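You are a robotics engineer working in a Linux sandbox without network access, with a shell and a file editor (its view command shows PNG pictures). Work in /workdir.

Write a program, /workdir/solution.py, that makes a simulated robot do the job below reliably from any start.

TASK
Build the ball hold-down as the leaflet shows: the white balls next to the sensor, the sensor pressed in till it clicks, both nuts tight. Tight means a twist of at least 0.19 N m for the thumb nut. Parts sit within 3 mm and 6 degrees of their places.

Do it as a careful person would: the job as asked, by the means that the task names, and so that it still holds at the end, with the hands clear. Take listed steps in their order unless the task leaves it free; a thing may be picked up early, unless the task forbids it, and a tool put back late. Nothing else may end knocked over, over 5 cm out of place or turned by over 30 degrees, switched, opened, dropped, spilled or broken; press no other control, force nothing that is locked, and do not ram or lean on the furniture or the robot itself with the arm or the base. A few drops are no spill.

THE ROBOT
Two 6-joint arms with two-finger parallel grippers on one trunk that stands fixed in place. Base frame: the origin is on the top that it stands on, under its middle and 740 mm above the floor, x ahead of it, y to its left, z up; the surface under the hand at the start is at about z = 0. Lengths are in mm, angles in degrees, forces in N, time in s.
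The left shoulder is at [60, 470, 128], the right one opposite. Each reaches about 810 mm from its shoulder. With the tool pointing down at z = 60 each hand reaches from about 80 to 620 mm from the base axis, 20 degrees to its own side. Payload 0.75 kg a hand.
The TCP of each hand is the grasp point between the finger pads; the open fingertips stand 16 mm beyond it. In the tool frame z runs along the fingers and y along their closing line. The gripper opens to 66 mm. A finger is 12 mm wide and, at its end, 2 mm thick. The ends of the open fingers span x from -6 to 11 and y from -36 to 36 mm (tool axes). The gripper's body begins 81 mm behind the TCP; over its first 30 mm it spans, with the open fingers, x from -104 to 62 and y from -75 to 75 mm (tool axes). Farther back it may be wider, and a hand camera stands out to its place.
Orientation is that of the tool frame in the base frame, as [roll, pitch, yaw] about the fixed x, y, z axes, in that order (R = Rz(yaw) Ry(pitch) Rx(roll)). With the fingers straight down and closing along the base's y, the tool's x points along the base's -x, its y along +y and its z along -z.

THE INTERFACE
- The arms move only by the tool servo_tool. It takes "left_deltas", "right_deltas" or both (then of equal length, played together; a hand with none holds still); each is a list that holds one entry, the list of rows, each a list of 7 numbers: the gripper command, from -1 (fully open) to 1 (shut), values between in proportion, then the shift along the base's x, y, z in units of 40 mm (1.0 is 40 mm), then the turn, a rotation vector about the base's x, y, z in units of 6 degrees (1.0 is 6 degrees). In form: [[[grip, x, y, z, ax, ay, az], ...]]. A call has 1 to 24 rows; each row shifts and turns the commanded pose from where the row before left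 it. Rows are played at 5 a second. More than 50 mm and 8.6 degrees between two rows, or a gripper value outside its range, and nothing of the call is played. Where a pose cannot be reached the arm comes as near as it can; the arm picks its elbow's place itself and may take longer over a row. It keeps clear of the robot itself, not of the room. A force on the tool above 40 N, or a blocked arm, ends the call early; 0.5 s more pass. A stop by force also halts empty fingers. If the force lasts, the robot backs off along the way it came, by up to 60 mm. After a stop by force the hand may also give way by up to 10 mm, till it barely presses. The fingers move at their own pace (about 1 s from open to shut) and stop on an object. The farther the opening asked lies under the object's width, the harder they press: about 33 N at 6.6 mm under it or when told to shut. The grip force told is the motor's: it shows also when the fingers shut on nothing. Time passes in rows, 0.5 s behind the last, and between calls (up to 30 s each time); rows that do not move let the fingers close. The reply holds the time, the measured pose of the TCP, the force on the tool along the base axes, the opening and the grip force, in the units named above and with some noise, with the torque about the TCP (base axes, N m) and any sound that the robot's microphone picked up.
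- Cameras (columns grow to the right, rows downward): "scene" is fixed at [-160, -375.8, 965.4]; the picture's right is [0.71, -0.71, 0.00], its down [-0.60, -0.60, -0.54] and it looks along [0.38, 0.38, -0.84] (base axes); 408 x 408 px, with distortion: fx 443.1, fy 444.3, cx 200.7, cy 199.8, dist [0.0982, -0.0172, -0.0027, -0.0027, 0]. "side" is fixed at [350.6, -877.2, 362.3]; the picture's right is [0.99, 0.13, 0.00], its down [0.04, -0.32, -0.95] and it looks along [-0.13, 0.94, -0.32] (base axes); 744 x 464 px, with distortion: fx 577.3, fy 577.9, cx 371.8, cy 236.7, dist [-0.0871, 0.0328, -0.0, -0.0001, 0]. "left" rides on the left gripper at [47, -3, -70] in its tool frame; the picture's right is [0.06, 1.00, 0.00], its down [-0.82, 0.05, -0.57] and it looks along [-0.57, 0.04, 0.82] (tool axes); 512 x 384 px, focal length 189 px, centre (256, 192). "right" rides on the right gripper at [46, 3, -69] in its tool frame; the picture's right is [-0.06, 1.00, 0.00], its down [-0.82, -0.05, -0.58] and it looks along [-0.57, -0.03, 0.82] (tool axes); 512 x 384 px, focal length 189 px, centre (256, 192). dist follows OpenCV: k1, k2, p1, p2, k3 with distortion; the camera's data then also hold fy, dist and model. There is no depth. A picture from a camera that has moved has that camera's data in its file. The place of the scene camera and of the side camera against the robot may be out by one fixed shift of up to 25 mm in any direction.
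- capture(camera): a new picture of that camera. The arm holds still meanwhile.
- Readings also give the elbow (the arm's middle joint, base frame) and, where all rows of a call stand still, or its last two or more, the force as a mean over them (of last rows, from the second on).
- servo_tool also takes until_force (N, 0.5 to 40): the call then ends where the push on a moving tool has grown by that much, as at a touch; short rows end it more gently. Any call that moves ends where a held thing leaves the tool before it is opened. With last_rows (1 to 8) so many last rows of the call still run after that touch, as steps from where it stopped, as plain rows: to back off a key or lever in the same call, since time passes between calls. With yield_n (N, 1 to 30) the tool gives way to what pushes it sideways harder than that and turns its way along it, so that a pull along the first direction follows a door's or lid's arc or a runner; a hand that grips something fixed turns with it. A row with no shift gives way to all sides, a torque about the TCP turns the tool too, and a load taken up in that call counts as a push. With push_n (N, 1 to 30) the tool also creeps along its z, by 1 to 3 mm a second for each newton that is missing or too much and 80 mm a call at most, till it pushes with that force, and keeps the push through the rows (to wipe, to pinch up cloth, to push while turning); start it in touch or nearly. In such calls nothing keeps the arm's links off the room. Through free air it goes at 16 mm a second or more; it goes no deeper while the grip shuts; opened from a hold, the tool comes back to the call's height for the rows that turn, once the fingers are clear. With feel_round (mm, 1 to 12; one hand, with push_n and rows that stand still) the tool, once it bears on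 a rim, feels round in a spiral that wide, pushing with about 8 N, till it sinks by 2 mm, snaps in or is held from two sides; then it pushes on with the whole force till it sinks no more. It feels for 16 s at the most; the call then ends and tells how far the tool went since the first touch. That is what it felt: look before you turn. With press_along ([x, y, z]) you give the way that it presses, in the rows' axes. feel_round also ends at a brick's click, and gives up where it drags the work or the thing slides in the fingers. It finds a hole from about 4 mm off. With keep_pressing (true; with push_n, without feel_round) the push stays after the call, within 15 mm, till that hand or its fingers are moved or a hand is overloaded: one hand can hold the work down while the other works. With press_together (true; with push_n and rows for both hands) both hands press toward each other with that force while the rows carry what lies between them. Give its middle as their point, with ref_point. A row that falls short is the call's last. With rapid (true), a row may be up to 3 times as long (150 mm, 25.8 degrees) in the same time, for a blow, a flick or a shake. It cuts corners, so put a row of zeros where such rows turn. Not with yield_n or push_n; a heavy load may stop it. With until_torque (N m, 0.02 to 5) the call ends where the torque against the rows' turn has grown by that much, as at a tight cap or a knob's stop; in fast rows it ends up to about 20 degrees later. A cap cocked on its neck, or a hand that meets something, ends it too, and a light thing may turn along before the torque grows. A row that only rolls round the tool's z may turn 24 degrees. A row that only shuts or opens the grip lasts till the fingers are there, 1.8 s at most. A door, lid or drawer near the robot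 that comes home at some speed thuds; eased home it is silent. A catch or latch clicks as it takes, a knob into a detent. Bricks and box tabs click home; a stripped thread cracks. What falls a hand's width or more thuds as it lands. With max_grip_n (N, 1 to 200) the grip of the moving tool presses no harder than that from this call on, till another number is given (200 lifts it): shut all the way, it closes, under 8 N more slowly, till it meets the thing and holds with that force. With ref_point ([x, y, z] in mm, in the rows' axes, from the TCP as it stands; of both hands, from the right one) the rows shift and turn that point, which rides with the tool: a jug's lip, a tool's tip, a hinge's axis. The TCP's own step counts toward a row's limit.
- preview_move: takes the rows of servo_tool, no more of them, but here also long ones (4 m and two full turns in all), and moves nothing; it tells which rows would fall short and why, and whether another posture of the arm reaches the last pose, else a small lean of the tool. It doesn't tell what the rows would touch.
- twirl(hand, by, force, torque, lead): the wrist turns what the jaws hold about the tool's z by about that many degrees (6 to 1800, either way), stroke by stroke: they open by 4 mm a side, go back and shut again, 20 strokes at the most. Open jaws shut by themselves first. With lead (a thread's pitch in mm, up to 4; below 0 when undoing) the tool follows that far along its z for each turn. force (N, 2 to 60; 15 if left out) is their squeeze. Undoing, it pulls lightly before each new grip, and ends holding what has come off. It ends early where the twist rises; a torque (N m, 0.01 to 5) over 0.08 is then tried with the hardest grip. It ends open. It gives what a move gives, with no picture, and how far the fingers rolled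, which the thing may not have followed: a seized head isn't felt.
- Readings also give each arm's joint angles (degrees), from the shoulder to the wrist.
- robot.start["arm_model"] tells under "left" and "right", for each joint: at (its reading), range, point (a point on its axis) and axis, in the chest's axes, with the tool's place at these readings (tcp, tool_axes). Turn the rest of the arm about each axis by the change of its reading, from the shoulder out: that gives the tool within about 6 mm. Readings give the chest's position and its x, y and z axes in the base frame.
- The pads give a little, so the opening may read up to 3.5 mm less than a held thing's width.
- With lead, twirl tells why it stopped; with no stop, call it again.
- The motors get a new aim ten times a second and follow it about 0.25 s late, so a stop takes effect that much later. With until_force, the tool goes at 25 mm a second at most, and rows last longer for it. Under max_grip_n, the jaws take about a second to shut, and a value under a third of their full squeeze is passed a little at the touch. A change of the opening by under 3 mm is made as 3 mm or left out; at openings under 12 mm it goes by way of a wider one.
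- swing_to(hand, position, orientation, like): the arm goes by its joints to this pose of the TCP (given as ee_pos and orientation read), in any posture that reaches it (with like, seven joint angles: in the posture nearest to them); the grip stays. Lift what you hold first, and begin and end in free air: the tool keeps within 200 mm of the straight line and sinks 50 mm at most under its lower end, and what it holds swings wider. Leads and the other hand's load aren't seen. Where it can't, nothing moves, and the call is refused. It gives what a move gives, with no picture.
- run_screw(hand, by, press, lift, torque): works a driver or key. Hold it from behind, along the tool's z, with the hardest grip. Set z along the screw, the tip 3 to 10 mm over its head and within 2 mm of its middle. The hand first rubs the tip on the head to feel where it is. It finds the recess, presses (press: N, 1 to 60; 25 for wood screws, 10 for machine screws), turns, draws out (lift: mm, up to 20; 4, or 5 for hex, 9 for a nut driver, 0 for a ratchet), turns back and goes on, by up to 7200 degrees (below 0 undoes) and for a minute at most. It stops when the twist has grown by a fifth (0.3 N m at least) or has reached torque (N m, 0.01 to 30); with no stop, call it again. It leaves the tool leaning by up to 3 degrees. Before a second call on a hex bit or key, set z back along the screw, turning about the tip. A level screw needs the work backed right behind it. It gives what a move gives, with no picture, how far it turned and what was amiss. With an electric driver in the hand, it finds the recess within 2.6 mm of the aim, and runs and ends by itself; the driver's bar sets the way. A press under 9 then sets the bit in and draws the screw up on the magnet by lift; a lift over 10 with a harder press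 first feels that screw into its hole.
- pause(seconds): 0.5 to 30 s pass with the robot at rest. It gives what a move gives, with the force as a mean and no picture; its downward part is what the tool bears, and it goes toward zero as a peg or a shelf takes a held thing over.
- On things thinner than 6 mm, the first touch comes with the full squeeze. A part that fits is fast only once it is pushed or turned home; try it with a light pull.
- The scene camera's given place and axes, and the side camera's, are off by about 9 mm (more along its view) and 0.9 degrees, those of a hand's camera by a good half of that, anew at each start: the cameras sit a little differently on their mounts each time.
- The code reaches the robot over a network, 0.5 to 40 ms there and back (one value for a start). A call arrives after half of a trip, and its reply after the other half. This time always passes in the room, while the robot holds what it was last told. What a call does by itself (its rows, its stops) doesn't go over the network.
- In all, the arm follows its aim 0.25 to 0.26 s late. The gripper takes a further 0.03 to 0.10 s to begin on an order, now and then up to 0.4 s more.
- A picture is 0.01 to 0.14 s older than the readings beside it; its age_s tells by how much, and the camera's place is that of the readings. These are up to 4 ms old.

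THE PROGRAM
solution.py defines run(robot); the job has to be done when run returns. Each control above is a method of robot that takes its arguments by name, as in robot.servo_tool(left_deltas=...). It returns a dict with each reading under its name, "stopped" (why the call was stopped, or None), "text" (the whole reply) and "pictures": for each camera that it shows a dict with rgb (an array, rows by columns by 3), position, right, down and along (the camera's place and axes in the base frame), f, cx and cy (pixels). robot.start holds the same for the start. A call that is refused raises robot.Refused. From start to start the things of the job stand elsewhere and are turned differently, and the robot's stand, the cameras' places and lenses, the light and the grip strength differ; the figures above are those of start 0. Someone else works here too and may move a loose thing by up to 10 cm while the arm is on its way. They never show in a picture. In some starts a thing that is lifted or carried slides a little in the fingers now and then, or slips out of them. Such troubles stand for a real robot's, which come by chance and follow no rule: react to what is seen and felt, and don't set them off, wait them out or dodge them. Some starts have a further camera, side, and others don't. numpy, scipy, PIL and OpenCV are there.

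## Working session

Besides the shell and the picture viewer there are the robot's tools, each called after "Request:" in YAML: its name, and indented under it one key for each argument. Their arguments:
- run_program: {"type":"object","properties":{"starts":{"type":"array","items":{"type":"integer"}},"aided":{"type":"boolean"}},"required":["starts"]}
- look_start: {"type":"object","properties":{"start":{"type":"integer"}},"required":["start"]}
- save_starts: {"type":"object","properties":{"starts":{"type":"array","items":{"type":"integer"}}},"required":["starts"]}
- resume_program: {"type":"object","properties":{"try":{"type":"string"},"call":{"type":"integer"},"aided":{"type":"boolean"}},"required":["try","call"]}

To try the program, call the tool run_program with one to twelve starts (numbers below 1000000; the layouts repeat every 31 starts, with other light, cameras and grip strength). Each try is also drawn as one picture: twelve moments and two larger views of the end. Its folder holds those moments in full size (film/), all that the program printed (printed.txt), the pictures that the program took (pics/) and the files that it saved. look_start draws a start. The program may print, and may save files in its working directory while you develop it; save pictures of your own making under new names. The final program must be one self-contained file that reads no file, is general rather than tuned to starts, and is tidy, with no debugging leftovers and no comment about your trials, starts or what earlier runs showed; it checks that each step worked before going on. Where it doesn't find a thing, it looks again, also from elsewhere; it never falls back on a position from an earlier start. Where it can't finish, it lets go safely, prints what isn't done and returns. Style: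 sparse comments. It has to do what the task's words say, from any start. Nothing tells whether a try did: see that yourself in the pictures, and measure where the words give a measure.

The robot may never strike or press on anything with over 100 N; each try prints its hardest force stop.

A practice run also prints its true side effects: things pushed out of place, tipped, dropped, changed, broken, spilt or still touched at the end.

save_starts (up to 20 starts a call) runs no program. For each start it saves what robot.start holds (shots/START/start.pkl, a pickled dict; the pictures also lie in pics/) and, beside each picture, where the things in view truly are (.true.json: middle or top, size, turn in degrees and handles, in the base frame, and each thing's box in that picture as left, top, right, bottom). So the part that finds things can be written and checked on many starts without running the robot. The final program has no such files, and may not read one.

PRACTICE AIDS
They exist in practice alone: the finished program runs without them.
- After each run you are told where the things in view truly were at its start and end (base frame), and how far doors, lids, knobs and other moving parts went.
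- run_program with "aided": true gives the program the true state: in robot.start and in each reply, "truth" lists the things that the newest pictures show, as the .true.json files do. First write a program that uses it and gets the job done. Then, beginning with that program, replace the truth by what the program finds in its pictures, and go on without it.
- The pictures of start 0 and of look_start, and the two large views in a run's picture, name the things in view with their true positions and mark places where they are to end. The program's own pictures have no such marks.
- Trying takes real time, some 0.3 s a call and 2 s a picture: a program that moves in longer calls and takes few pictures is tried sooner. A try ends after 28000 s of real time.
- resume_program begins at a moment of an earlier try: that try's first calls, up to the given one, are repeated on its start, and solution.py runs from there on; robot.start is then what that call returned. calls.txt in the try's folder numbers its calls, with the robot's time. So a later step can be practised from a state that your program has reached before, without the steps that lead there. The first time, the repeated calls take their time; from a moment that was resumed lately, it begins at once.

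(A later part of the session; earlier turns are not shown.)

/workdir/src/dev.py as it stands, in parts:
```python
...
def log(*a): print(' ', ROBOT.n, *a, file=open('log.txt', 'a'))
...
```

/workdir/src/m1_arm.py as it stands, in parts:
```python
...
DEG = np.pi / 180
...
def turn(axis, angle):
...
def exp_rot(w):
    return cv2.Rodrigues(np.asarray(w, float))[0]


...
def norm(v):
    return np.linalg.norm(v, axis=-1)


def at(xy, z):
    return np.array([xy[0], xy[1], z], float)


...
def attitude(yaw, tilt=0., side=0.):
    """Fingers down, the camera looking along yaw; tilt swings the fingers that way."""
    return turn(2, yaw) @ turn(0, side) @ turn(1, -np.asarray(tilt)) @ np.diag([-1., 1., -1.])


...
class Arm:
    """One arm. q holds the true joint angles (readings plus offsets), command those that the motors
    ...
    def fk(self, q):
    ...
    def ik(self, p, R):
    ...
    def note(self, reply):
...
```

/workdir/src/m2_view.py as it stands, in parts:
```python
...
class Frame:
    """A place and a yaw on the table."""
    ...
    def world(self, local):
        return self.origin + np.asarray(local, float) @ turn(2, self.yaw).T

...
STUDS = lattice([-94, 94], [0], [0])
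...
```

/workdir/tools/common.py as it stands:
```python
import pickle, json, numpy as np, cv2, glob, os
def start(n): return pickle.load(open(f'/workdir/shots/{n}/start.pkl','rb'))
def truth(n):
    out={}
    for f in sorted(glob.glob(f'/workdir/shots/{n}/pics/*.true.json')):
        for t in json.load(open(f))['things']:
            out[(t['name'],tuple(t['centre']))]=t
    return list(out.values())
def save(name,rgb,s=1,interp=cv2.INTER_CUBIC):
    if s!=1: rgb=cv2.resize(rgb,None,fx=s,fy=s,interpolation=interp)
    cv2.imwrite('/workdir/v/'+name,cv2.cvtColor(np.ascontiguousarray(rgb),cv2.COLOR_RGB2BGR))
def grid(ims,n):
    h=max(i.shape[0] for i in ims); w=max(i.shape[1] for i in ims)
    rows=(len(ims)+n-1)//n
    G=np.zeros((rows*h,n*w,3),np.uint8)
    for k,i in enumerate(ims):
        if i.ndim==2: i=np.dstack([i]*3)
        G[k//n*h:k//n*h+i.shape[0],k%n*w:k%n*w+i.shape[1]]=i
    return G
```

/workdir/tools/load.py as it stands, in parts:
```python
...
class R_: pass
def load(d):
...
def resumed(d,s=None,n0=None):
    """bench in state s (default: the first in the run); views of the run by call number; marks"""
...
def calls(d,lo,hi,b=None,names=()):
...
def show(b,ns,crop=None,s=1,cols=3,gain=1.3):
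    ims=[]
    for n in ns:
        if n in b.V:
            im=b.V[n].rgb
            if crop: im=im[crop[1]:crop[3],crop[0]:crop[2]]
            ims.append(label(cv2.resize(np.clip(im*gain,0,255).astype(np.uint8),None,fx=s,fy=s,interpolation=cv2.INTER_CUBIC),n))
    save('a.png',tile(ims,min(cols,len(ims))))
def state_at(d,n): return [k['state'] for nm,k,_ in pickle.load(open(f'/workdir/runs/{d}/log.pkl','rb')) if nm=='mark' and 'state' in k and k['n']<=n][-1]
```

```bash
cd /workdir; for s in 0 1 2 3 4 5; do echo "=== $s"; grep -v "  *[0-9]* in \[" runs/034_start$s/log.txt | cut -c1-230 | grep -v "^ *[0-9]* stroke" | head -50; done
```

```text
=== 0
  48 cal 21 [1.4 1.8 3.8]
  48 finding the carrier [332 40 31 y-90 t0]
  147 the cups [331 40 31 y-90 t0]
  210 the steel balls [331 40 31 y-90 t0]
  242 the white balls [331 40 31 y-90 t0]
  242 relay sensor right [ 372.6 -374.2   13. ] [ 290. -420.   28.] False
  270 down sensor [-0.5  0.1  3.1] [-1.9 -1.5 -0.1] [-2.  -1.5 -0.1] [ 0.9 -0.9 -7.4] [  0.4  -1.2 -12.2]
  271 pressed 15 [  1.3  -0.8 -18.2] True
  274 the sensor [331 40 31 y-90 t0]
  274 pressing the sensor home [331 40 31 y-90 t0]
  297 down cover [-0.5  0.4  4.9] [ 0.5 -0.1 -5.5] [  0.9  -0.1 -11.5] [  0.8  -0.  -17. ] [  0.9   0.  -20.6]
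  300 the cover [331 40 31 y-90 t0]
  319 down nut [-0.1  1.   4.4] [-1.3  0.2 -3. ] [-1.9  0.2 -3.3] [-2.3  0.2 -3.5]
  330 down nut [-0.2  0.2  3.2] [ 1.8 -0.6 -4.5] [ 1.8 -0.5 -8.6]
  333 relay nut right [ 400.5 -173.9    7. ] [170.  90.   7.] False
  360 down nut [0.6 0.2 3.7] [ 0.2  0.5 -4.9] [ -0.   -0.1 -10.4]
  363 the nuts [331 40 31 y-90 t0]
  439 twists 0.22 0.27 0.20 0.21 0.17 0.14 [329 42 31 y-89 t0]
  523 twists 0.06 0.10 0.14 0.15 0.20 0.26 0.23 0.26 0.17 0.12 [323 39 31 y-92 t0]
  525 tightening the nuts [323 39 31 y-92 t0]
=== 1
  48 cal 21 [1.  1.3 1.8]
  48 finding the carrier [265 32 31 y-92 t0]
  139 the cups [265 32 31 y-92 t0]
  202 TROUBLE the steel ball is not seen in its place left [297.   98.8 103.7] 32.4 None
  212 TROUBLE the steel ball cannot be brought to its place left [235.7 137.2 121.5] 66.0 None
  222 TROUBLE the steel ball cannot be brought to its place left [234.8 137.7 121.6] 66.0 None
  232 TROUBLE the steel ball cannot be brought to its place left [235.7 137.4 120.6] 66.0 None
=== 2
  49 cal 20 [0.8 1.5 2.6]
  49 finding the carrier [275 21 31 y90 t0]
  137 the cups [274 22 31 y90 t0]
  201 the steel balls [274 22 31 y90 t0]
  229 the white balls [274 22 31 y90 t0]
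  229 relay sensor right [ 380.2 -365.9   13. ] [ 470. -420.   28.] False
  259 down sensor [-0.6 -0.1  2.8] [ 0.5  0.2 -3.2] [ 3.4  0.4 -7.5] [  4.5   0.4 -11.8]
  260 pressed 15 [  0.1   0.9 -18.3] True
  263 the sensor [274 22 31 y90 t0]
  263 pressing the sensor home [274 22 31 y90 t0]
  281 down cover [0.2 0.4 3.7] [ 0.1  0.  -4.7] [ 0.5 -0.2 -9.9] [  0.5   0.  -15.2] [  0.6  -0.3 -20.1]
  284 TROUBLE the cover is not seen in its place left [280.5  -7.6  97.5] 26.5 None
  345 TROUBLE no cover is in sight left [571.3 474.6 167.8] 66.0 None
  395 TROUBLE no cover is in sight right [ 236.4 -480.9  167.8] 66.0 None
  445 TROUBLE no cover is in sight left [564.7 484.1 168.7] 66.0 None
=== 3
  48 cal 21 [0.9 1.4 1.9]
  48 finding the carrier [334 28 31 y-85 t0]
  53 TROUBLE the fingers did not get down to the cup right [177.7  85.2  32. ] 53.0 None
  153 the cups [334 28 31 y-85 t0]
  215 the steel balls [334 28 31 y-85 t0]
  245 the white balls [334 28 31 y-85 t0]
  245 relay sensor right [ 421.8 -419.    13. ] [ 380. -420.   28.] False
  248 TROUBLE the sensor is not where it was seen right [ 418.3 -413.4   71.4] 66.0 None
  255 relay sensor right [ 422.6 -419.5   13. ] [ 350. -420.   28.] False
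  259 TROUBLE the sensor is not where it was seen right [ 420.8 -411.9   70.7] 66.0 None
  266 relay sensor right [ 422.7 -419.3   13. ] [ 350. -420.   28.] False
  270 TROUBLE the sensor is not where it was seen right [ 421.2 -412.3   69.6] 66.0 None
  277 relay sensor right [ 422.5 -419.5   13. ] [ 350. -420.   28.] False
  281 TROUBLE the sensor is not where it was seen right [ 420.1 -412.6   72. ] 66.0 None
  288 relay sensor right [ 422.7 -419.    13. ] [ 350. -420.   28.] False
  292 TROUBLE the sensor is not where it was seen right [ 419.2 -412.3   71.6] 66.0 None
  299 relay sensor right [ 422.6 -419.1   13. ] [ 350. -420.   28.] False
  303 TROUBLE the sensor is not where it was seen right [ 420.4 -411.9   70.3] 66.0 None
  310 relay sensor right [ 422.9 -419.    13. ] [ 350. -420.   28.] False
  314 TROUBLE the sensor is not where it was seen right [ 420.  -411.4   70. ] 66.0 None
  321 relay sensor right [ 422.6 -419.4   13. ] [ 350. -420.   28.] False
  325 TROUBLE the sensor is not where it was seen right [ 419.1 -412.5   69.1] 66.0 None
  332 relay sensor right [ 422.7 -419.4   13. ] [ 350. -420.   28.] False
  336 TROUBLE the sensor is not where it was seen right [ 420.8 -412.4   70.5] 66.0 None
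  343 relay sensor right [ 422.8 -419.6   13. ] [ 350. -420.   28.] False
  347 TROUBLE the sensor is not where it was seen right [ 420.2 -410.5   69.9] 66.0 None
  354 relay sensor right [ 422.6 -419.2   13. ] [ 350. -420.   28.] False
  358 TROUBLE the sensor is not where it was seen right [ 419.8 -411.1   69.4] 66.0 None
=== 4
  48 cal 21 [1.  1.3 1.7]
  48 finding the carrier [310 -5 31 y-90 t0]
  139 the cups [309 -5 31 y-90 t0]
  203 the steel balls [309 -5 31 y-90 t0]
  235 the white balls [309 -5 31 y-90 t0]
  235 relay sensor right [ 403.  -353.9   13. ] [ 440. -420.   28.] False
  239 TROUBLE the fingers did not get down to the sensor right [ 403.8 -351.4   64.3] 38.9 None
  245 relay sensor right [ 402.9 -352.6   13. ] [ 440. -420.   28.] False
  247 TROUBLE the sensor is not where it was seen right [ 399.6 -349.4   75.3] 66.0 None
  253 relay sensor right [ 403.6 -353.    13. ] [ 440. -420.   28.] False
  286 down sensor [-0.2  0.3  4.2] [-0.6  0.  -1.6] [-0.4  0.2 -4.4] [-0.2  0.1 -6.5] [-0.2  0.  -9. ] [ -0.2   0.  -12.4]
  287 pressed 15 [  0.3   0.9 -18.2] True
  290 the sensor [309 -5 31 y-90 t0]
  290 pressing the sensor home [309 -5 31 y-90 t0]
  307 down cover [-0.3  0.1  4.4] [-0.7  1.1 -3.6] [-0.9  1.2 -7.6] [ -0.6   1.2 -13.3] [ -0.8   1.2 -18.3]
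  310 the cover [309 -5 31 y-90 t0]
  326 down nut [-0.5 -0.1  3.4] [ 0.5 -0.1 -3.6] [ 0.1 -0.4 -6.7] [ 0.2 -0.3 -9.4]
  329 relay nut right [ 395.1 -245.7    7. ] [140. -90.   7.] False
  358 down nut [ 0.5 -0.2  3.7] [ 0.4 -0.3 -4.3] [ 0.2 -0.2 -8.2]
  361 the nuts [309 -5 31 y-90 t0]
  443 twists 0.05 0.16 0.17 -0.03 [305 -4 31 y-88 t0]
  457 twists 0.01 -0.03 0.06 [311 -9 31 y-92 t0]
  460 twists 0.14 0.05 [311 -9 31 y-92 t0]
  463 TROUBLE the nut is not seen on its stud left [292.6 116.3  66.7] 36.0 None
  472 TROUBLE the nut is not seen on its stud left [312.3 116.8  88.8] 36.0 None
  481 TROUBLE the nut is not seen on its stud left [313.9 108.2  85.3] 36.0 None
  497 twists 0.02 -0.01 0.08 [316 -25 31 y-96 t0]
  502 twists 0.10 0.10 0.09 0.01 [318 -28 31 y-98 t0]
  506 TROUBLE the nut is not seen on its stud left [303.2  83.   68.6] 36.0 None
=== 5
  48 cal 20 [1.2 1.8 3.1]
  48 finding the carrier [323 -19 31 y22 t0]
  144 the cups [323 -18 31 y22 t0]
  206 the steel balls [323 -18 31 y22 t0]
  237 the white balls [323 -18 31 y22 t0]
  237 relay sensor right [ 440.2 -339.4   13. ] [ 410. -420.   28.] False
  263 down sensor [-1.7 -0.4  4.2] [ 0.1 -0.3 -4.6] [ 1.4 -0.5 -7.9] [  2.2  -0.3 -10.3] [  3.3  -0.6 -13. ]
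  264 pressed 15 [  1.6   0.3 -19.3] True
  267 the sensor [323 -18 31 y22 t0]
  267 pressing the sensor home [323 -18 31 y22 t0]
  288 down cover [-0.  -0.4  6.6] [-0.3 -0.  -5.5] [-1.1 -0.2 -9.7] [ -2.   -0.4 -12.7] [ -2.   -0.5 -12.7] [ -2.1  -0.5 -12.7] [ -1.2   1.5 -18.5]
  291 the cover [325 -23 31 y20 t0]
  306 down nut [0.  0.3 2.9] [-0.5  0.7 -2.6] [-0.7  0.7 -2.7] [-0.9  0.7 -2.7]
  312 down nut [ 0.5 -0.1  3.1] [ 0.2  0.3 -2.2] [-1.2 -0.8 -3.2] [-0.7 -1.1 -8.6]
  315 relay nut right [ 454.8 -198.2    7. ] [290. 180.   7.] False
  345 down nut [-1.1 -0.4 -4.9] [-1.3 -0.6 -0.6] [-1.2 -0.6 -0.2]
  352 down nut [ 0.2 -0.1  4.6] [ 0.9 -1.  -0.9] [ 0.4 -1.3 -1.5] [-0.  -1.6 -1.5]
  361 down nut [ 0.3  0.1 -1.1] [ 1.1  0.6 -1.1] [ 1.1  0.6 -1.1]
  372 down nut [1.3 1.5 9.6] [-1.3 -0.   2.4] [-2.4 -0.8  0.5]
  379 down nut [-0.2 -0.4  4. ] [ 0.3 -0.1 -1.5] [ 0.1 -0.2 -1.6] [-0.1 -0.3 -1.6]
  391 down nut [-1.6 -0.7  7. ] [-1.7 -0.9 -1.2] [-1.8 -1.  -1.2] [-1.9 -1.1 -1.2]
  391 TROUBLE the nut does not go onto the stud left [404.6   5.8  79.9] 24.9 None
  419 down nut [ 0.4  0.2 -2.5] [-1.6 -1.6 12. ] [-1.7 -0.4  1. ]
  431 down nut [ 0.3  0.1 -1. ] [-0.6 -0.3 -1.8] [-1.1 -0.6 -1.9]
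  437 down nut [ 0.1 -0.5  2.3] [-0.4 -0.7 -1.6] [-0.5 -0.7 -1.6] [-1.  -1.1 -1.6]
  446 down nut [-0.   0.3  3.5] [0.2 0.4 0.3] [ 0.1  0.4 -1. ]
  452 down nut [0.3 0.3 2.3] [ 0.7  0.3 -1.2] [ 0.4  0.  -1.3] [ 0.  -0.1 -1.4]
  466 down nut [ 1.1  0.1 11.1] [ 0.3 -0.  -1. ] [ 0.2 -0.  -1. ] [ 0.1 -0.1 -1. ]
  466 TROUBLE the nut does not go onto the stud left [404.3   6.6  80.1] 24.9 None
  492 down nut [0.3 0.5 1.3] [-2.  -2.1  9.7] [-2.1 -2.3  9.9]
  503 down nut [-0.1  0.4 -1.6] [-1.3 -0.5  4.1] [-1.1 -0.7 -0.3]
  514 down nut [ 0.3 -0.4  7.1] [ 0.2 -0.4 -1.9] [-0.5 -0.7 -2. ] [-0.7 -0.7 -2.1]
  525 down nut [-0.   0.2  1. ] [ 0.   0.1 -2.6] [-1.2 -0.3  0.1] [-2.5 -0.9 -2.5] [-2.  -0.8 -2.5] [-2.  -0.8 -2.5]
  532 down nut [0.1 0.6 4.8] [-2.5 -0.7  1.3] [-2.9 -0.8  0.8]
  542 down nut [ 1.8  0.1 -1. ] [ 0.2  0.1 -1.8] [-0.2 -0.1 -1.9]
  542 TROUBLE the nut does not go onto the stud left [401.6   6.5  78.4] 24.9 None
  567 down nut [ 0.5 -0.2  3.1] [-1.7 -1.2 10.6] [-2.7 -1.7  7. ]
  579 down nut [ 0.3  0.3 -0.9] [-2.3 -0.9  0.7] [-2.5 -0.8 -1.7] [-2.5 -0.8 -1.7] [-2.8 -0.5 -1.6]
  587 down nut [-0.5  0.1 -1.2] [-0.4  0.3 -1.2] [-0.9  0.1 -1.3]
  599 down nut [-1.9 -1.1  9.6] [-1.1 -0.9 -1.3] [-1.4 -0.9 -1.2] [-2.1 -1.2 -1.5]
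  613 down nut [0.5 0.1 8.4] [ 1.5  0.7 -1.6] [ 1.   0.5 -1.8] [ 0.5  0.4 -1.7]
  629 down nut [-0.6  1.   8.9] [-0.6  0.9 -1.2] [-0.7  0.8 -1.2] [-0.7  0.8 -1.3]
  629 TROUBLE the nut does not go onto the stud left [404.    7.1  78.7] 24.6 None
  647 TROUBLE the left arm was stopped on its way left [391.7  40.8 143.7] 0.0 stopped in row 8 (left hand): the held thing left the tool; the commanded pose is now the measured one
  675 down nut [-2.4 -0.9  2.5] [ 0.2 -0.3 -2.1] [-0.5 -0.1 -2.9] [-1.4 -0.6 -3.9]
  677 TROUBLE the nut has turned between the fingers left [402.6   8.3  90. ] 24.4 None
  708 down nut [-1.2  0.2  6.4] [ 0.1  0.4 -3. ] [-1.  -0.1 -4. ] [-1.7 -0.2 -5.1]
  710 TROUBLE the nut has turned between the fingers left [404.5   8.   88.2] 24.4 None
  739 down nut [-1.1  0.3  6. ] [-0.2  0.4 -2.2] [-1.2  0.2 -2.8] [-2.4  0.1 -3.9]
  741 TROUBLE the nut has turned between the fingers left [401.3   6.9  87.6] 24.4 None
```

```bash
cd /workdir/tools; cat > t.py <<'E'
from load import *
b=resumed('034_start5')
calls('034_start5',336,392,b,('nut',))
show(b,[n for n in b.V if 338<=n<=392],crop=(156,150,356,330),s=2.2,cols=3)
E
python t.py | cut -c1-200
```

```text
336 l 2 tips [393.6   7.4  72.1] tilt 0 F [0.6, -0.5, 0.4] w 24.9   ([393.0, 3.0, 76.0], 0) ([218.0, -62.0, 58.0], 0)
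337 capture left
      tag=plate x=[ 1.26  0.33 -0.6   0.01  0.    0.  ] support=0.91 matched=[149.   0.   2.] seen=[153  11   2]
      tag=hand x=[-0.27  0.52 -0.54 -0.   -0.05 -0.  ] support=0.82
338 l 2 tips [394.    7.6  68.6] tilt 3 F [-2.5, 3.8, -1.1] w 24.9   ([394.0, 3.0, 72.0], 3) ([218.0, -62.0, 58.0], 0)
339 l 2 tips [395.5   5.6  65.5] tilt 3 F [1.5, -2.4, -0.5] w 24.9   ([395.0, 1.0, 69.0], 3) ([218.0, -62.0, 58.0], 0)
340 l 2 tips [394.6   7.7  70.2] tilt 3 F [-1.8, 1.8, -2.3] w 24.9   ([394.0, 3.0, 74.0], 3) ([218.0, -62.0, 58.0], 0)
341 l 2 tips [394.7   7.6  70.7] tilt 3 F [-1.2, 2.6, -0.5] w 24.9   ([394.0, 3.0, 74.0], 3) ([218.0, -62.0, 58.0], 0)
342 l 2 tips [394.2   8.   65.2] tilt 3 F [2.2, -3.4, -0.5] w 24.9   ([394.0, 4.0, 69.0], 3) ([218.0, -62.0, 58.0], 0)
343 l 2 tips [395.5   6.2  61.1] tilt 3 F [3.3, -4.3, -0.4] w 24.9   ([395.0, 2.0, 65.0], 3) ([218.0, -62.0, 58.0], 0)
344 l 4 tips [395.7   6.   65.4] tilt 3 F [2.4, -2.8, 0.7] w 24.9   ([395.0, 1.0, 69.0], 3) ([218.0, -62.0, 58.0], 0)
345 l 3 tips [395.7   6.   65.8] tilt 3 F [-4.3, 2.9, -0.9] w 24.9   ([395.0, 1.0, 69.0], 3) ([218.0, -62.0, 58.0], 0)
346 l 3 tips [396.7   6.9  79.2] tilt 0 F [3.3, -5.3, 0.6] w 24.9   ([396.0, 2.0, 83.0], 1) ([218.0, -62.0, 58.0], 0)
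347 l 2 tips [395.6   7.7  72.4] tilt 0 F [1.8, -1.1, -0.4] w 24.9   ([395.0, 3.0, 76.0], 1) ([218.0, -62.0, 58.0], 0)
348 capture left
      tag=plate x=[ 6.78  2.75 -0.81 -0.    0.    0.  ] support=0.85 matched=[137.   0.   0.] seen=[151   7   3]
      tag=hand x=[ 0.03  0.15 -0.14  0.    0.01 -0.  ] support=0.86
349 l 2 tips [401.3   9.6  70.3] tilt 3 F [-1.4, 2.5, -1.0] w 24.9   ([401.0, 5.0, 74.0], 3) ([218.0, -62.0, 58.0], 0)
350 l 5 tips [400.2   9.1  64.8] tilt 3 F [-0.8, 1.2, -0.4] w 24.9   ([400.0, 5.0, 68.0], 4) ([218.0, -62.0, 58.0], 0)
351 l 3 tips [400.5   8.7  64.2] tilt 3 F [1.8, -2.7, 1.8] w 24.9   ([400.0, 4.0, 68.0], 3) ([218.0, -62.0, 58.0], 0)
352 l 3 tips [400.8   8.3  64.2] tilt 2 F [2.4, -3.3, 2.7] w 24.9   ([400.0, 4.0, 68.0], 3) ([218.0, -62.0, 58.0], 0)
353 l 3 tips [400.7   8.5  72.9] tilt 0 F [3.1, -4.9, -0.4] w 24.9   ([400.0, 4.0, 77.0], 1) ([218.0, -62.0, 58.0], 0)
354 capture left
      tag=plate x=[-0.61 -0.37 -0.72 -0.    0.    0.  ] support=0.83 matched=[135.   0.   0.] seen=[151  12   0]
      tag=hand x=[-0.05  0.1   0.05 -0.   -0.   -0.  ] support=0.91
355 l 2 tips [398.2   9.1  68.8] tilt 3 F [-2.6, 3.1, -0.6] w 24.9   ([398.0, 4.0, 73.0], 4) ([218.0, -62.0, 58.0], 0)
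356 l 2 tips [399.4   9.   68.5] tilt 3 F [-1.6, 2.8, -0.5] w 24.9   ([399.0, 4.0, 72.0], 4) ([218.0, -62.0, 58.0], 0)
357 l 2 tips [398.3  11.3  64.5] tilt 4 F [1.3, -1.8, -0.4] w 24.9   ([398.0, 7.0, 68.0], 4) ([218.0, -62.0, 58.0], 0)
358 l 2 tips [400.7   8.7  70.6] tilt 2 F [1.2, -1.3, 0.6] w 24.9   ([400.0, 4.0, 74.0], 3) ([218.0, -62.0, 58.0], 0)
359 l 2 tips [399.3  10.   64.6] tilt 3 F [2.5, -2.8, -1.0] w 24.9   ([399.0, 6.0, 68.0], 4) ([218.0, -62.0, 58.0], 0)
360 l 4 tips [398.6  10.8  64.7] tilt 3 F [2.4, -3.5, 1.2] w 24.9   ([398.0, 6.0, 68.0], 4) ([218.0, -62.0, 58.0], 0)
361 l 3 tips [398.7  10.8  64.7] tilt 3 F [2.5, -3.5, 0.9] w 24.9   ([398.0, 6.0, 68.0], 4) ([218.0, -62.0, 58.0], 0)
362 l 3 tips [401.6  10.6  74.3] tilt 0 F [4.4, -4.7, -0.4] w 24.9   ([401.0, 6.0, 78.0], 1) ([218.0, -62.0, 58.0], 0)
363 capture left
      tag=plate x=[-0.25 -0.05 -0.66 -0.    0.   -0.  ] support=0.85 matched=[138.   0.   0.] seen=[151  12   0]
      tag=hand x=[ 0.23 -0.06 -0.42 -0.   -0.   -0.  ] support=0.92
364 l 2 tips [401.    8.6  70.3] tilt 3 F [-1.5, 1.4, -0.3] w 24.9   ([400.0, 4.0, 74.0], 4) ([218.0, -62.0, 58.0], 0)
365 l 2 tips [402.1   8.2  69.9] tilt 2 F [-1.1, 0.8, 0.0] w 24.9   ([401.0, 4.0, 73.0], 3) ([218.0, -62.0, 58.0], 0)
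366 l 2 tips [402.    8.1  64.1] tilt 3 F [1.5, -3.5, -1.3] w 24.9   ([402.0, 4.0, 68.0], 4) ([218.0, -62.0, 58.0], 0)
367 l 2 tips [402.    8.2  65.3] tilt 3 F [0.7, 0.2, -1.6] w 24.9   ([401.0, 4.0, 69.0], 4) ([218.0, -62.0, 58.0], 0)
368 l 2 tips [401.1   9.3  64.2] tilt 3 F [2.6, -4.3, -1.5] w 24.9   ([401.0, 5.0, 68.0], 4) ([218.0, -62.0, 58.0], 0)
369 l 2 tips [403.3   7.1  77.2] tilt 2 F [-1.8, 1.8, -0.1] w 24.9   ([403.0, 3.0, 81.0], 2) ([218.0, -62.0, 58.0], 0)
370 l 2 tips [401.6  10.5  75.1] tilt 2 F [-0.1, 0.5, 0.3] w 24.9   ([401.0, 6.0, 79.0], 3) ([218.0, -62.0, 58.0], 0)
371 l 7 tips [403.2   8.3  67.7] tilt 2 F [-0.2, -0.2, -0.2] w 24.9   ([403.0, 4.0, 71.0], 3) ([218.0, -62.0, 58.0], 0)
372 l 3 tips [403.9   7.3  65.8] tilt 2 F [1.5, -0.6, -1.5] w 24.9   ([403.0, 3.0, 70.0], 3) ([218.0, -62.0, 58.0], 0)
373 l 3 tips [403.5   7.1  68. ] tilt 1 F [3.4, -4.5, -0.8] w 24.9   ([403.0, 2.0, 72.0], 2) ([218.0, -62.0, 58.0], 0)
374 l 2 tips [400.4   8.3  71.3] tilt 0 F [3.2, -3.5, -0.3] w 24.9   ([400.0, 4.0, 75.0], 2) ([218.0, -62.0, 58.0], 0)
375 capture left
      tag=plate x=[ 0.33  0.08 -0.57 -0.    0.   -0.  ] support=0.85 matched=[139.   0.   0.] seen=[152  11   1]
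      tag=hand x=[-0.18 -0.15  0.34 -0.    0.03 -0.  ] support=0.87
376 l 2 tips [401.6  10.2  69.9] tilt 1 F [-2.8, 4.0, -1.3] w 24.9   ([401.0, 6.0, 74.0], 3) ([218.0, -62.0, 58.0], 0)
377 l 5 tips [401.1  10.7  64.4] tilt 1 F [2.5, -4.7, 1.2] w 24.9   ([401.0, 6.0, 68.0], 3) ([218.0, -62.0, 58.0], 0)
378 l 3 tips [401.3  10.6  64.3] tilt 1 F [3.0, -4.9, 2.1] w 24.9   ([401.0, 6.0, 68.0], 3) ([218.0, -62.0, 58.0], 0)
379 l 3 tips [401.4  10.4  64.2] tilt 1 F [2.3, -3.6, 3.0] w 24.9   ([401.0, 6.0, 68.0], 2) ([218.0, -62.0, 58.0], 0)
380 l 3 tips [401.7  11.2  71.5] tilt 0 F [0.5, -0.7, -2.0] w 24.9   ([401.0, 7.0, 75.0], 2) ([218.0, -62.0, 58.0], 0)
381 capture left
      tag=plate x=[-0.38 -0.02 -0.81 -0.    0.    0.  ] support=0.84 matched=[138.   0.   0.] seen=[151  12   1]
      tag=hand x=[ 0.17 -0.04 -0.15  0.    0.01  0.  ] support=0.85
382 l 2 tips [401.3   8.8  71.3] tilt 0 F [-1.3, 2.3, -0.9] w 24.9   ([401.0, 4.0, 75.0], 2) ([218.0, -62.0, 58.0], 0)
383 l 2 tips [401.5   8.6  68.4] tilt 0 F [-3.2, 4.7, -2.5] w 24.9   ([401.0, 4.0, 72.0], 2) ([218.0, -62.0, 58.0], 0)
384 l 2 tips [400.8   6.6  67.7] tilt 1 F [2.1, -3.0, 0.0] w 24.9   ([400.0, 2.0, 71.0], 2) ([218.0, -62.0, 58.0], 0)
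385 l 2 tips [400.1   9.2  65.3] tilt 1 F [2.9, -3.7, 0.9] w 24.9   ([400.0, 5.0, 69.0], 3) ([218.0, -62.0, 58.0], 0)
386 l 2 tips [400.    7.1  66.1] tilt 1 F [-0.3, 0.0, -1.3] w 24.9   ([400.0, 3.0, 70.0], 2) ([218.0, -62.0, 58.0], 0)
387 l 2 tips [400.6   8.9  66.1] tilt 1 F [0.3, 0.1, -1.1] w 24.9   ([400.0, 4.0, 70.0], 2) ([218.0, -62.0, 58.0], 0)
388 l 2 tips [401.7   7.1  72.2] tilt 0 F [0.0, -1.4, 0.6] w 24.9   ([401.0, 3.0, 76.0], 2) ([218.0, -62.0, 58.0], 0)
389 l 6 tips [401.8   6.9  64. ] tilt 0 F [3.6, -4.1, 2.6] w 24.9   ([401.0, 2.0, 68.0], 2) ([218.0, -62.0, 58.0], 0)
390 l 3 tips [401.8   6.8  63.9] tilt 0 F [2.5, -3.5, 4.3] w 24.9   ([401.0, 2.0, 68.0], 2) ([218.0, -62.0, 58.0], 0)
391 l 3 tips [401.8   6.6  63.9] tilt 1 F [2.0, -2.8, 4.7] w 24.9   ([401.0, 2.0, 68.0], 2) ([218.0, -62.0, 58.0], 0)
      tag=trouble text=the nut does not go onto the stud
392 l 4 tips [401.7   7.7  81.5] tilt 0 F [-1.9, 3.5, -0.8] w 24.9   ([401.0, 3.0, 85.0], 2) ([218.0, -62.0, 58.0], 0)
```

View /workdir/v/a.png

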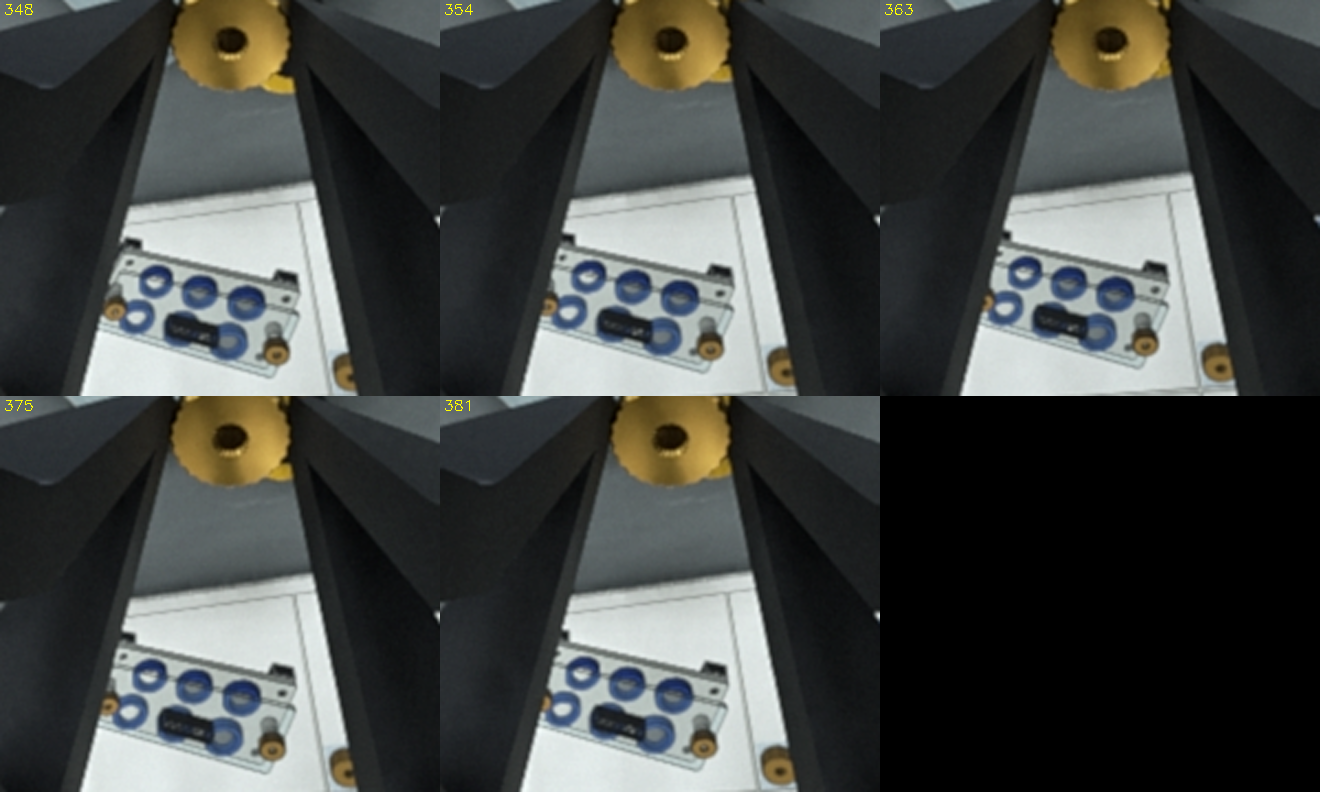

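```bash
cd /workdir/tools; cat > t.py <<'E'
from load import *
d='034_start5'
b=resumed(d)
a=b.arms[0]
# integrate commanded pose from start
L=pickle.load(open(f'/workdir/runs/{d}/log.pkl','rb'))
st=state_at(d,334); cmd=st['arms'][0]['command']; n0=[k['n'] for nm,k,_ in L if nm=='mark' and 'state' in k and k['n']<=334][-1]
p,R=a.fk(cmd); print(n0)
for n in range(n0+1,392):
    nm,k,rep=b.replies[n]
    if nm=='servo_tool' and 'left_deltas' in k:
        for row in k['left_deltas'][0]:
            p=p+40*np.array(row[1:4]); R=exp_rot(np.array(row[4:])*6*DEG)@R
        a.note(rep); qc=a.ik(p,R); qr=a.q-a.offset
        print(n,len(k['left_deltas'][0]),'cmd',np.round(qc/DEG,2),'err',np.round((qr-qc)/DEG,2),'dp',np.round(a.fk(qr)[0]-p,1),[(t['centre'],t['yaw']) for t in rep.get('truth') or [] if 'carrier' in t['name']], np.round(np.array(rep['left_joint angles'])[[0,1,3]],1))
print(a.crank/DEG,a.upper,a.fore,a.hand)
E
python t.py | cut -c1-220
```

```text
334
335 10 cmd [-54.27  51.69  29.27  -0.97  96.61 -36.96] err [ 0.07 -0.38  3.21  0.02 -1.98  0.18] dp [ -0.5   2.  -13. ] [([325.0, -23.0, 31.0], 20.0)] [54.2 51.3 32.4]
336 2 cmd [-54.    52.35  30.52  -0.97  96.12 -36.14] err [-0.17  0.21  1.62 -0.04 -1.31 -0.32] dp [ -1.7  -0.8 -10.6] [([325.0, -23.0, 31.0], 20.0)] [54.2 52.6 32. ]
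338 2 cmd [-53.02  59.2   16.76  -2.86 104.53 -35.84] err [-0.53 -0.98  5.08  0.31 -2.82 -0.02] dp [ -4.7  -1.1 -16.1] [([325.0, -23.0, 31.0], 20.0)] [53.5 58.2 21.8]
339 2 cmd [-53.29  58.28  17.28  -2.48 103.75 -36.17] err [-0.27  0.6   3.87 -0.06 -2.37  0.21] dp [ -3.2  -0.8 -25.8] [([325.0, -23.0, 31.0], 20.0)] [53.5 59.3 20.4]
340 2 cmd [-53.29  58.28  17.28  -2.44 104.32 -36.17] err [-0.26  0.54  3.07  0.02 -1.75  0.2 ] dp [ -2.9  -0.4 -21.1] [([325.0, -23.0, 31.0], 20.0)] [53.5 58.9 20.2]
341 2 cmd [-53.29  58.28  17.28  -2.77 104.44 -36.17] err [-0.26  0.83  2.41  0.35 -1.49  0.19] dp [ -1.7  -0.2 -20.6] [([325.0, -23.0, 31.0], 20.0)] [53.5 58.9 20.1]
342 2 cmd [-53.29  58.28  17.28  -2.83 104.52 -36.17] err [-0.25  0.82  3.52  0.35 -2.22  0.23] dp [ -1.8  -0.  -26.3] [([325.0, -23.0, 31.0], 20.0)] [53.5 59.  21.1]
343 2 cmd [-53.29  58.28  17.28  -2.87 103.79 -36.17] err [-0.18  0.75  4.44  0.19 -2.74  0.2 ] dp [ -1.9   0.5 -30.3] [([325.0, -23.0, 31.0], 20.0)] [53.5 58.9 22. ]
344 4 cmd [-53.29  56.63  20.21  -2.74 102.11 -35.81] err [-0.18  2.15  1.16  0.07 -0.83 -0.19] dp [ -1.9  -0.1 -27.7] [([325.0, -23.0, 31.0], 20.0)] [53.5 58.8 21.3]
345 3 cmd [-53.29  58.77  18.15  -2.74 103.04 -36.14] err [-0.18  0.1   2.97  0.07 -1.59  0.24] dp [ -2.4   0.5 -16.2] [([325.0, -23.0, 31.0], 20.0)] [53.5 59.  20.8]
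346 3 cmd [-54.17  50.71  28.75  -0.96  96.83 -36.97] err [ 0.26  2.01  1.69 -0.16 -1.19  0.45] dp [  1.1   2.  -29.1] [([325.0, -23.0, 31.0], 20.0)] [53.9 52.8 30.4]
347 2 cmd [-54.29  50.48  30.38  -0.87  95.88 -36.26] err [ 0.32  1.76  2.31 -0.2  -1.71  0.11] dp [  1.3   2.5 -29.7] [([325.0, -23.0, 31.0], 20.0)] [53.9 52.3 32.6]
349 2 cmd [-52.57  60.23  14.51  -2.63 105.3  -35.53] err [-0.39  0.05  2.93  0.37 -1.63 -0.16] dp [ -2.7  -0.9 -15.3] [([325.0, -23.0, 31.0], 20.0)] [53.  60.8 16.4]
350 5 cmd [-52.84  56.47  21.02  -2.5  101.55 -35.44] err [-0.12  2.65 -0.22 -0.08  0.04  0.07] dp [ -1.8  -0.  -25.7] [([325.0, -23.0, 31.0], 20.0)] [53.  59.2 20.6]
351 3 cmd [-52.84  56.22  21.87  -2.5  100.94 -35.77] err [-0.13  2.49 -0.15 -0.04 -0.08  0.32] dp [ -1.6  -0.3 -24.4] [([325.0, -23.0, 31.0], 20.0)] [53.  58.9 21.4]
352 3 cmd [-52.84  55.93  22.95  -2.5  100.16 -35.41] err [-0.12  2.2  -0.08 -0.08 -0.15 -0.01] dp [ -1.5  -0.4 -21.8] [([325.0, -23.0, 31.0], 20.0)] [53.  58.1 23. ]
353 3 cmd [-53.61  51.55  28.39  -0.97  96.83 -36.31] err [ 0.03  2.65  0.42  0.08 -0.49  0.23] dp [  0.2   0.7 -28.9] [([325.0, -23.0, 31.0], 20.0)] [53.6 54.  29.2]
355 2 cmd [-52.54  58.07  19.18  -2.84 102.88 -35.34] err [-0.49  0.31  2.31  0.03 -1.27 -0.17] dp [ -4.8  -1.8 -15. ] [([325.0, -23.0, 31.0], 20.0)] [53.  58.4 21.4]
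356 2 cmd [-52.81  58.21  18.86  -2.42 103.05 -36.08] err [-0.22  1.22  0.62 -0.18 -0.45  0.38] dp [ -2.6  -1.2 -15.5] [([325.0, -23.0, 31.0], 20.0)] [53.  59.5 19.4]
357 2 cmd [-52.81  57.29  19.38  -2.28 103.49 -35.75] err [-0.22  1.95  1.29 -0.17 -1.06  0.02] dp [ -2.6  -1.3 -26.2] [([325.0, -23.0, 31.0], 20.0)] [53.  59.4 20.3]
358 2 cmd [-52.81  57.29  19.38  -2.41 102.64 -35.75] err [-0.2   1.73  0.5   0.02 -0.5   0.02] dp [ -1.8  -0.9 -20. ] [([325.0, -23.0, 31.0], 20.0)] [53.  59.  19.8]
359 2 cmd [-52.81  57.29  19.38  -2.59 103.36 -35.75] err [-0.21  1.73  1.67  0.13 -1.59  0.03] dp [ -1.1  -1.5 -26. ] [([325.0, -23.0, 31.0], 20.0)] [53. 59. 21.]
360 4 cmd [-52.81  55.54  22.5   -2.46 101.39 -35.38] err [-0.22  2.95 -0.41  0.03  0.01 -0.32] dp [ -2.1  -0.8 -27.6] [([325.0, -23.0, 31.0], 20.0)] [53.  58.3 22.5]
361 3 cmd [-52.81  55.29  23.37  -2.46 100.77 -35.71] err [-0.21  2.74 -0.38  0.01  0.05  0.04] dp [ -2.1  -0.7 -25.6] [([325.0, -23.0, 31.0], 20.0)] [53.  57.9 23.4]
362 3 cmd [-53.55  50.68  29.65  -0.85  96.37 -36.18] err [ 0.18  2.59  0.67 -0.07 -0.75  0.22] dp [  1.2   1.  -29.6] [([325.0, -23.0, 31.0], 20.0)] [53.4 53.2 30.4]
364 2 cmd [-52.45  61.16  12.56  -2.72 106.24 -35.19] err [-0.47  1.24  0.63  0.08 -0.44 -0.05] dp [ -3.9  -2.3 -15.7] [([325.0, -23.0, 31.0], 20.0)] [52.9 61.2 15.7]
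365 2 cmd [-52.41  60.55  13.79  -2.41 105.42 -36.04] err [-0.53  1.88 -0.6   0.01  0.13  0.25] dp [ -4.4  -3.  -16.1] [([325.0, -23.0, 31.0], 20.0)] [52.9 62.6 12.9]
366 2 cmd [-52.68  60.13  13.27  -2.28 105.6  -35.74] err [-0.27  0.91  3.86 -0.12 -2.37 -0.06] dp [ -3.   -1.4 -28.8] [([325.0, -23.0, 31.0], 20.0)] [52.9 61.5 16.2]
367 2 cmd [-52.68  60.13  13.27  -2.21 105.46 -35.74] err [-0.26  1.25  2.94 -0.2  -1.66 -0.08] dp [ -3.5  -1.  -27.6] [([325.0, -23.0, 31.0], 20.0)] [52.9 61.4 16.1]
368 2 cmd [-52.68  60.13  13.27  -2.16 105.97 -35.74] err [-0.27 -0.64  6.91 -0.21 -4.11 -0.09] dp [ -3.5  -1.3 -28.6] [([325.0, -23.0, 31.0], 20.0)] [52.9 59.3 20.5]
369 2 cmd [-52.68  60.13  13.27  -2.1  105.22 -35.74] err [-0.24 -0.81  4.66 -0.26 -2.52 -0.02] dp [ -3.3  -1.3 -15.5] [([325.0, -23.0, 31.0], 20.0)] [52.9 59.3 17.9]
370 2 cmd [-52.68  60.13  13.27  -2.4  106.32 -35.73] err [-0.22 -0.38  4.26  0.17 -2.45 -0.  ] dp [ -1.7  -0.6 -17.7] [([325.0, -23.0, 31.0], 20.0)] [52.9 59.8 17.5]
371 7 cmd [-52.68  58.72  17.34  -2.3  103.07 -35.4 ] err [-0.23  0.79  2.09  0.1  -1.21  0.03] dp [ -2.3  -0.3 -18.8] [([325.0, -23.0, 31.0], 20.0)] [52.9 59.6 19.3]
372 3 cmd [-52.68  58.53  18.09  -2.3  102.51 -35.36] err [-0.25  1.09  1.49  0.14 -1.13 -0.01] dp [ -1.8  -1.  -18.7] [([325.0, -23.0, 31.0], 20.0)] [52.9 59.6 19.7]
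373 3 cmd [-53.54  54.99  22.38  -0.85  99.79 -36.23] err [ 0.11  1.67  2.6  -0.06 -1.7   0.07] dp [ -0.1   1.7 -30.4] [([325.0, -23.0, 31.0], 20.0)] [53.4 56.8 24.7]
374 2 cmd [-53.58  52.01  27.6   -1.15  97.24 -35.37] err [ 0.06  1.98  1.92  0.03 -1.43 -0.47] dp [ -0.1   1.2 -30. ] [([325.0, -23.0, 31.0], 20.0)] [53.5 54.  29.5]
376 2 cmd [-52.67  54.67  25.51  -1.65  98.5  -35.08] err [-0.58  1.1   0.86  0.32 -0.34 -0.26] dp [ -4.9  -1.4 -15.6] [([325.0, -23.0, 31.0], 20.0)] [53.2 55.6 26.7]
377 5 cmd [-52.94  52.22  29.3   -1.52  96.17 -35.41] err [-0.31  2.31  0.51  0.17 -0.36  0.12] dp [ -2.9  -0.3 -26. ] [([325.0, -23.0, 31.0], 20.0)] [53.2 54.4 30. ]
378 3 cmd [-52.94  52.09  30.04  -1.52  95.57 -35.41] err [-0.32  2.08  0.51  0.21 -0.34  0.03] dp [ -2.9  -0.3 -23.6] [([325.0, -23.0, 31.0], 20.0)] [53.2 54.2 30.5]
379 3 cmd [-52.94  51.99  30.64  -1.52  95.07 -35.41] err [-0.31  1.98  0.28  0.19 -0.16  0.04] dp [ -2.8  -0.3 -21.5] [([325.0, -23.0, 31.0], 20.0)] [53.2 53.9 31. ]
380 3 cmd [-53.47  50.74  29.31  -0.94  95.92 -36.11] err [ 0.2   1.88  2.8  -0.14 -1.56  0.26] dp [ -0.6   3.4 -33.7] [([325.0, -23.0, 31.0], 20.0)] [53.2 52.6 32.2]
382 2 cmd [-53.56  54.26  26.3   -1.51  97.49 -35.78] err [ 0.17 -0.32  3.31  0.31 -1.78 -0.04] dp [  0.6   3.9 -14.1] [([325.0, -23.0, 31.0], 20.0)] [53.4 53.9 29.7]
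383 2 cmd [-53.29  54.67  25.79  -1.6   97.8  -35.78] err [-0.1  -0.46  3.87  0.42 -2.26 -0.04] dp [ -1.2   2.3 -15.5] [([325.0, -23.0, 31.0], 20.0)] [53.4 54.2 29.7]
384 2 cmd [-53.29  53.76  26.31  -1.82  97.41 -35.78] err [-0.1   0.67  3.06  0.17 -2.01  0.12] dp [ -1.4   1.1 -22.8] [([325.0, -23.0, 31.0], 20.0)] [53.4 54.5 29.3]
385 2 cmd [-53.29  53.76  26.31  -1.45  97.92 -35.78] err [-0.08  0.73  3.41  0.   -2.18  0.06] dp [ -2.    1.3 -25.1] [([325.0, -23.0, 31.0], 20.0)] [53.4 54.5 29.8]
386 2 cmd [-53.29  53.76  26.31  -1.79  97.44 -35.78] err [-0.11  0.72  3.27  0.05 -2.01  0.1 ] dp [ -2.2   1.4 -24.4] [([325.0, -23.0, 31.0], 20.0)] [53.4 54.4 29.7]
387 2 cmd [-53.29  53.76  26.31  -1.32  97.8  -35.78] err [-0.1   0.72  3.26 -0.01 -2.06  0.05] dp [ -2.2   1.1 -24.3] [([325.0, -23.0, 31.0], 20.0)] [53.4 54.4 29.7]
388 2 cmd [-53.29  53.76  26.31  -1.66  97.53 -35.78] err [-0.1   0.64  2.26  0.27 -1.49  0.03] dp [ -0.8   1.  -18.3] [([325.0, -23.0, 31.0], 20.0)] [53.4 54.4 28.5]
389 6 cmd [-53.29  52.26  30.08  -1.53  94.86 -35.78] err [-0.1   1.45  1.38  0.13 -1.17  0.09] dp [ -1.    0.3 -21.9] [([325.0, -23.0, 31.0], 20.0)] [53.4 53.7 31.5]
390 3 cmd [-53.29  52.19  30.64  -1.53  94.38 -35.78] err [-0.13  1.41  1.04  0.19 -0.87  0.07] dp [ -1.    0.3 -19.7] [([325.0, -23.0, 31.0], 20.0)] [53.4 53.6 31.8]
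391 3 cmd [-53.29  52.16  31.14  -1.53  93.94 -35.78] err [-0.13  1.23  0.96  0.16 -0.78  0.08] dp [ -1.1   0.3 -17.5] [([325.0, -23.0, 31.0], 20.0)] [53.4 53.3 32.2]
11.216943122413982 305.90810711715375 300.0104998162564 199.74719021803534
```

```bash
cd /workdir/tools; cat common.py; cat > t.py <<'E'
from load import *
import json
r=R_(); r.start=start(0); arms=[Arm(r,h) for h in('left','right')]
for s in range(31):
    T={}
    for f in glob.glob(f'/workdir/shots/{s}/pics/*.true.json')+glob.glob(f'/workdir/shots/{s}/*.true.json'):
        j=json.load(open(f))
        for t in (j['things'] if isinstance(j,dict) else j): T[t['name'],tuple(t['centre'])]=t
    c=[t for t in T.values() if t['name']=='ball carrier'][0]; yaw=c['yaw']*DEG; fr=Frame(at(np.array(c['centre'])-19.5*turn(2,yaw)[:,0],26),yaw)
    out=[]
    for st in fr.world(STUDS):
        w=at(st,52+13+200); d=[norm(w-a.shoulder) for a in arms]; q=[a.ik(at(st,65),attitude(0.)) for a in arms]
        out.append('stud %4d %4d reach %d %d bend %3d'%(st[0],st[1],*d,max((x[2]-arms[0].crank)/DEG for x in q)))
    print(s,c['yaw'],*out,sep=' | ')
E
python t.py
```

```text
import pickle, json, numpy as np, cv2, glob, os
def start(n): return pickle.load(open(f'/workdir/shots/{n}/start.pkl','rb'))
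def truth(n):
    out={}
    for f in sorted(glob.glob(f'/workdir/shots/{n}/pics/*.true.json')):
        for t in json.load(open(f))['things']:
            out[(t['name'],tuple(t['centre']))]=t
    return list(out.values())
def save(name,rgb,s=1,interp=cv2.INTER_CUBIC):
    if s!=1: rgb=cv2.resize(rgb,None,fx=s,fy=s,interpolation=interp)
    cv2.imwrite('/workdir/v/'+name,cv2.cvtColor(np.ascontiguousarray(rgb),cv2.COLOR_RGB2BGR))
def grid(ims,n):
    h=max(i.shape[0] for i in ims); w=max(i.shape[1] for i in ims)
    rows=(len(ims)+n-1)//n
    G=np.zeros((rows*h,n*w,3),np.uint8)
    for k,i in enumerate(ims):
        if i.ndim==2: i=np.dstack([i]*3)
        G[k//n*h:k//n*h+i.shape[0],k%n*w:k%n*w+i.shape[1]]=i
    return G
0 | -90.0 | stud  332  153 reach 439 694 bend  87 | stud  332  -34 reach 589 531 bend  57
1 | -92.0 | stud  268  145 reach 409 664 bend  94 | stud  262  -42 reach 567 492 bend  71
2 | 90.0 | stud  275  -92 reach 617 455 bend  82 | stud  275   95 reach 453 620 bend  83
3 | -85.0 | stud  324  141 reach 443 679 bend  85 | stud  340  -46 reach 603 526 bend  59
4 | -90.0 | stud  310  108 reach 460 645 bend  81 | stud  310  -79 reach 619 483 bend  74
5 | 22.0 | stud  217  -61 reach 571 458 bend  81 | stud  392    8 reach 584 598 bend  30
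6 | -1.0 | stud  211   -1 reach 513 511 bend  64 | stud  399   -4 reach 599 592 bend  24
7 | -86.0 | stud  276  170 reach 394 689 bend  98 | stud  289  -17 reach 555 525 bend  59
8 | -85.0 | stud  254  152 reach 396 666 bend  98 | stud  270  -35 reach 564 502 bend  68
9 | -94.0 | stud  299  170 reach 407 697 bend  95 | stud  286  -17 reach 554 524 bend  60
10 | -96.0 | stud  291  131 reach 432 659 bend  88 | stud  272  -55 reach 582 485 bend  73
11 | -93.0 | stud  256  129 reach 416 645 bend  93 | stud  247  -58 reach 577 472 bend  77
12 | 105.0 | stud  415  -94 reach 681 534 bend  56 | stud  366   86 reach 509 650 bend  65
13 | -90.0 | stud  260  158 reach 394 673 bend  98 | stud  260  -29 reach 555 502 bend  67
14 | -152.0 | stud  386   77 reach 528 651 bend  58 | stud  220  -10 reach 525 505 bend  67
15 | -176.0 | stud  380   -2 reach 586 583 bend  31 | stud  192  -15 reach 521 493 bend  71
16 | -93.0 | stud  352  161 reach 447 709 bend  84 | stud  343  -26 reach 587 543 bend  52
17 | -86.0 | stud  275  129 reach 425 651 bend  90 | stud  288  -58 reach 591 490 bend  71
18 | -88.0 | stud  314   94 reach 473 634 bend  77 | stud  320  -93 reach 635 478 bend  75
19 | -173.0 | stud  377   29 reach 559 608 bend  44 | stud  191    6 reach 500 513 bend  68
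20 | -179.0 | stud  298  -87 reach 621 471 bend  77 | stud  110  -90 reach 578 406 bend  95
21 | 52.0 | stud  267  -97 reach 619 447 bend  84 | stud  382   50 reach 546 627 bend  51
22 | -174.0 | stud  407   21 reach 583 617 bend  31 | stud  220    2 reach 513 517 bend  64
23 | -82.0 | stud  282  122 reach 434 647 bend  88 | stud  308  -63 reach 604 495 bend  70
24 | 19.0 | stud  167   86 reach 421 582 bend  91 | stud  345  147 reach 452 693 bend  83
25 | -174.0 | stud  362  163 reach 451 715 bend  83 | stud  175  144 reach 371 640 bend 104
26 | -19.0 | stud  221  -16 reach 530 501 bend  68 | stud  399  -77 reach 658 537 bend  55
27 | 83.0 | stud  296  -44 reach 582 505 bend  66 | stud  319  141 reach 439 678 bend  86
28 | -120.0 | stud  353  147 reach 457 697 bend  81 | stud  259  -15 reach 542 515 bend  63
29 | -69.0 | stud  257  117 reach 426 635 bend  90 | stud  324  -57 reach 605 509 bend  65
30 | 108.0 | stud  328  -47 reach 599 518 bend  62 | stud  269  130 reach 421 651 bend  91
```

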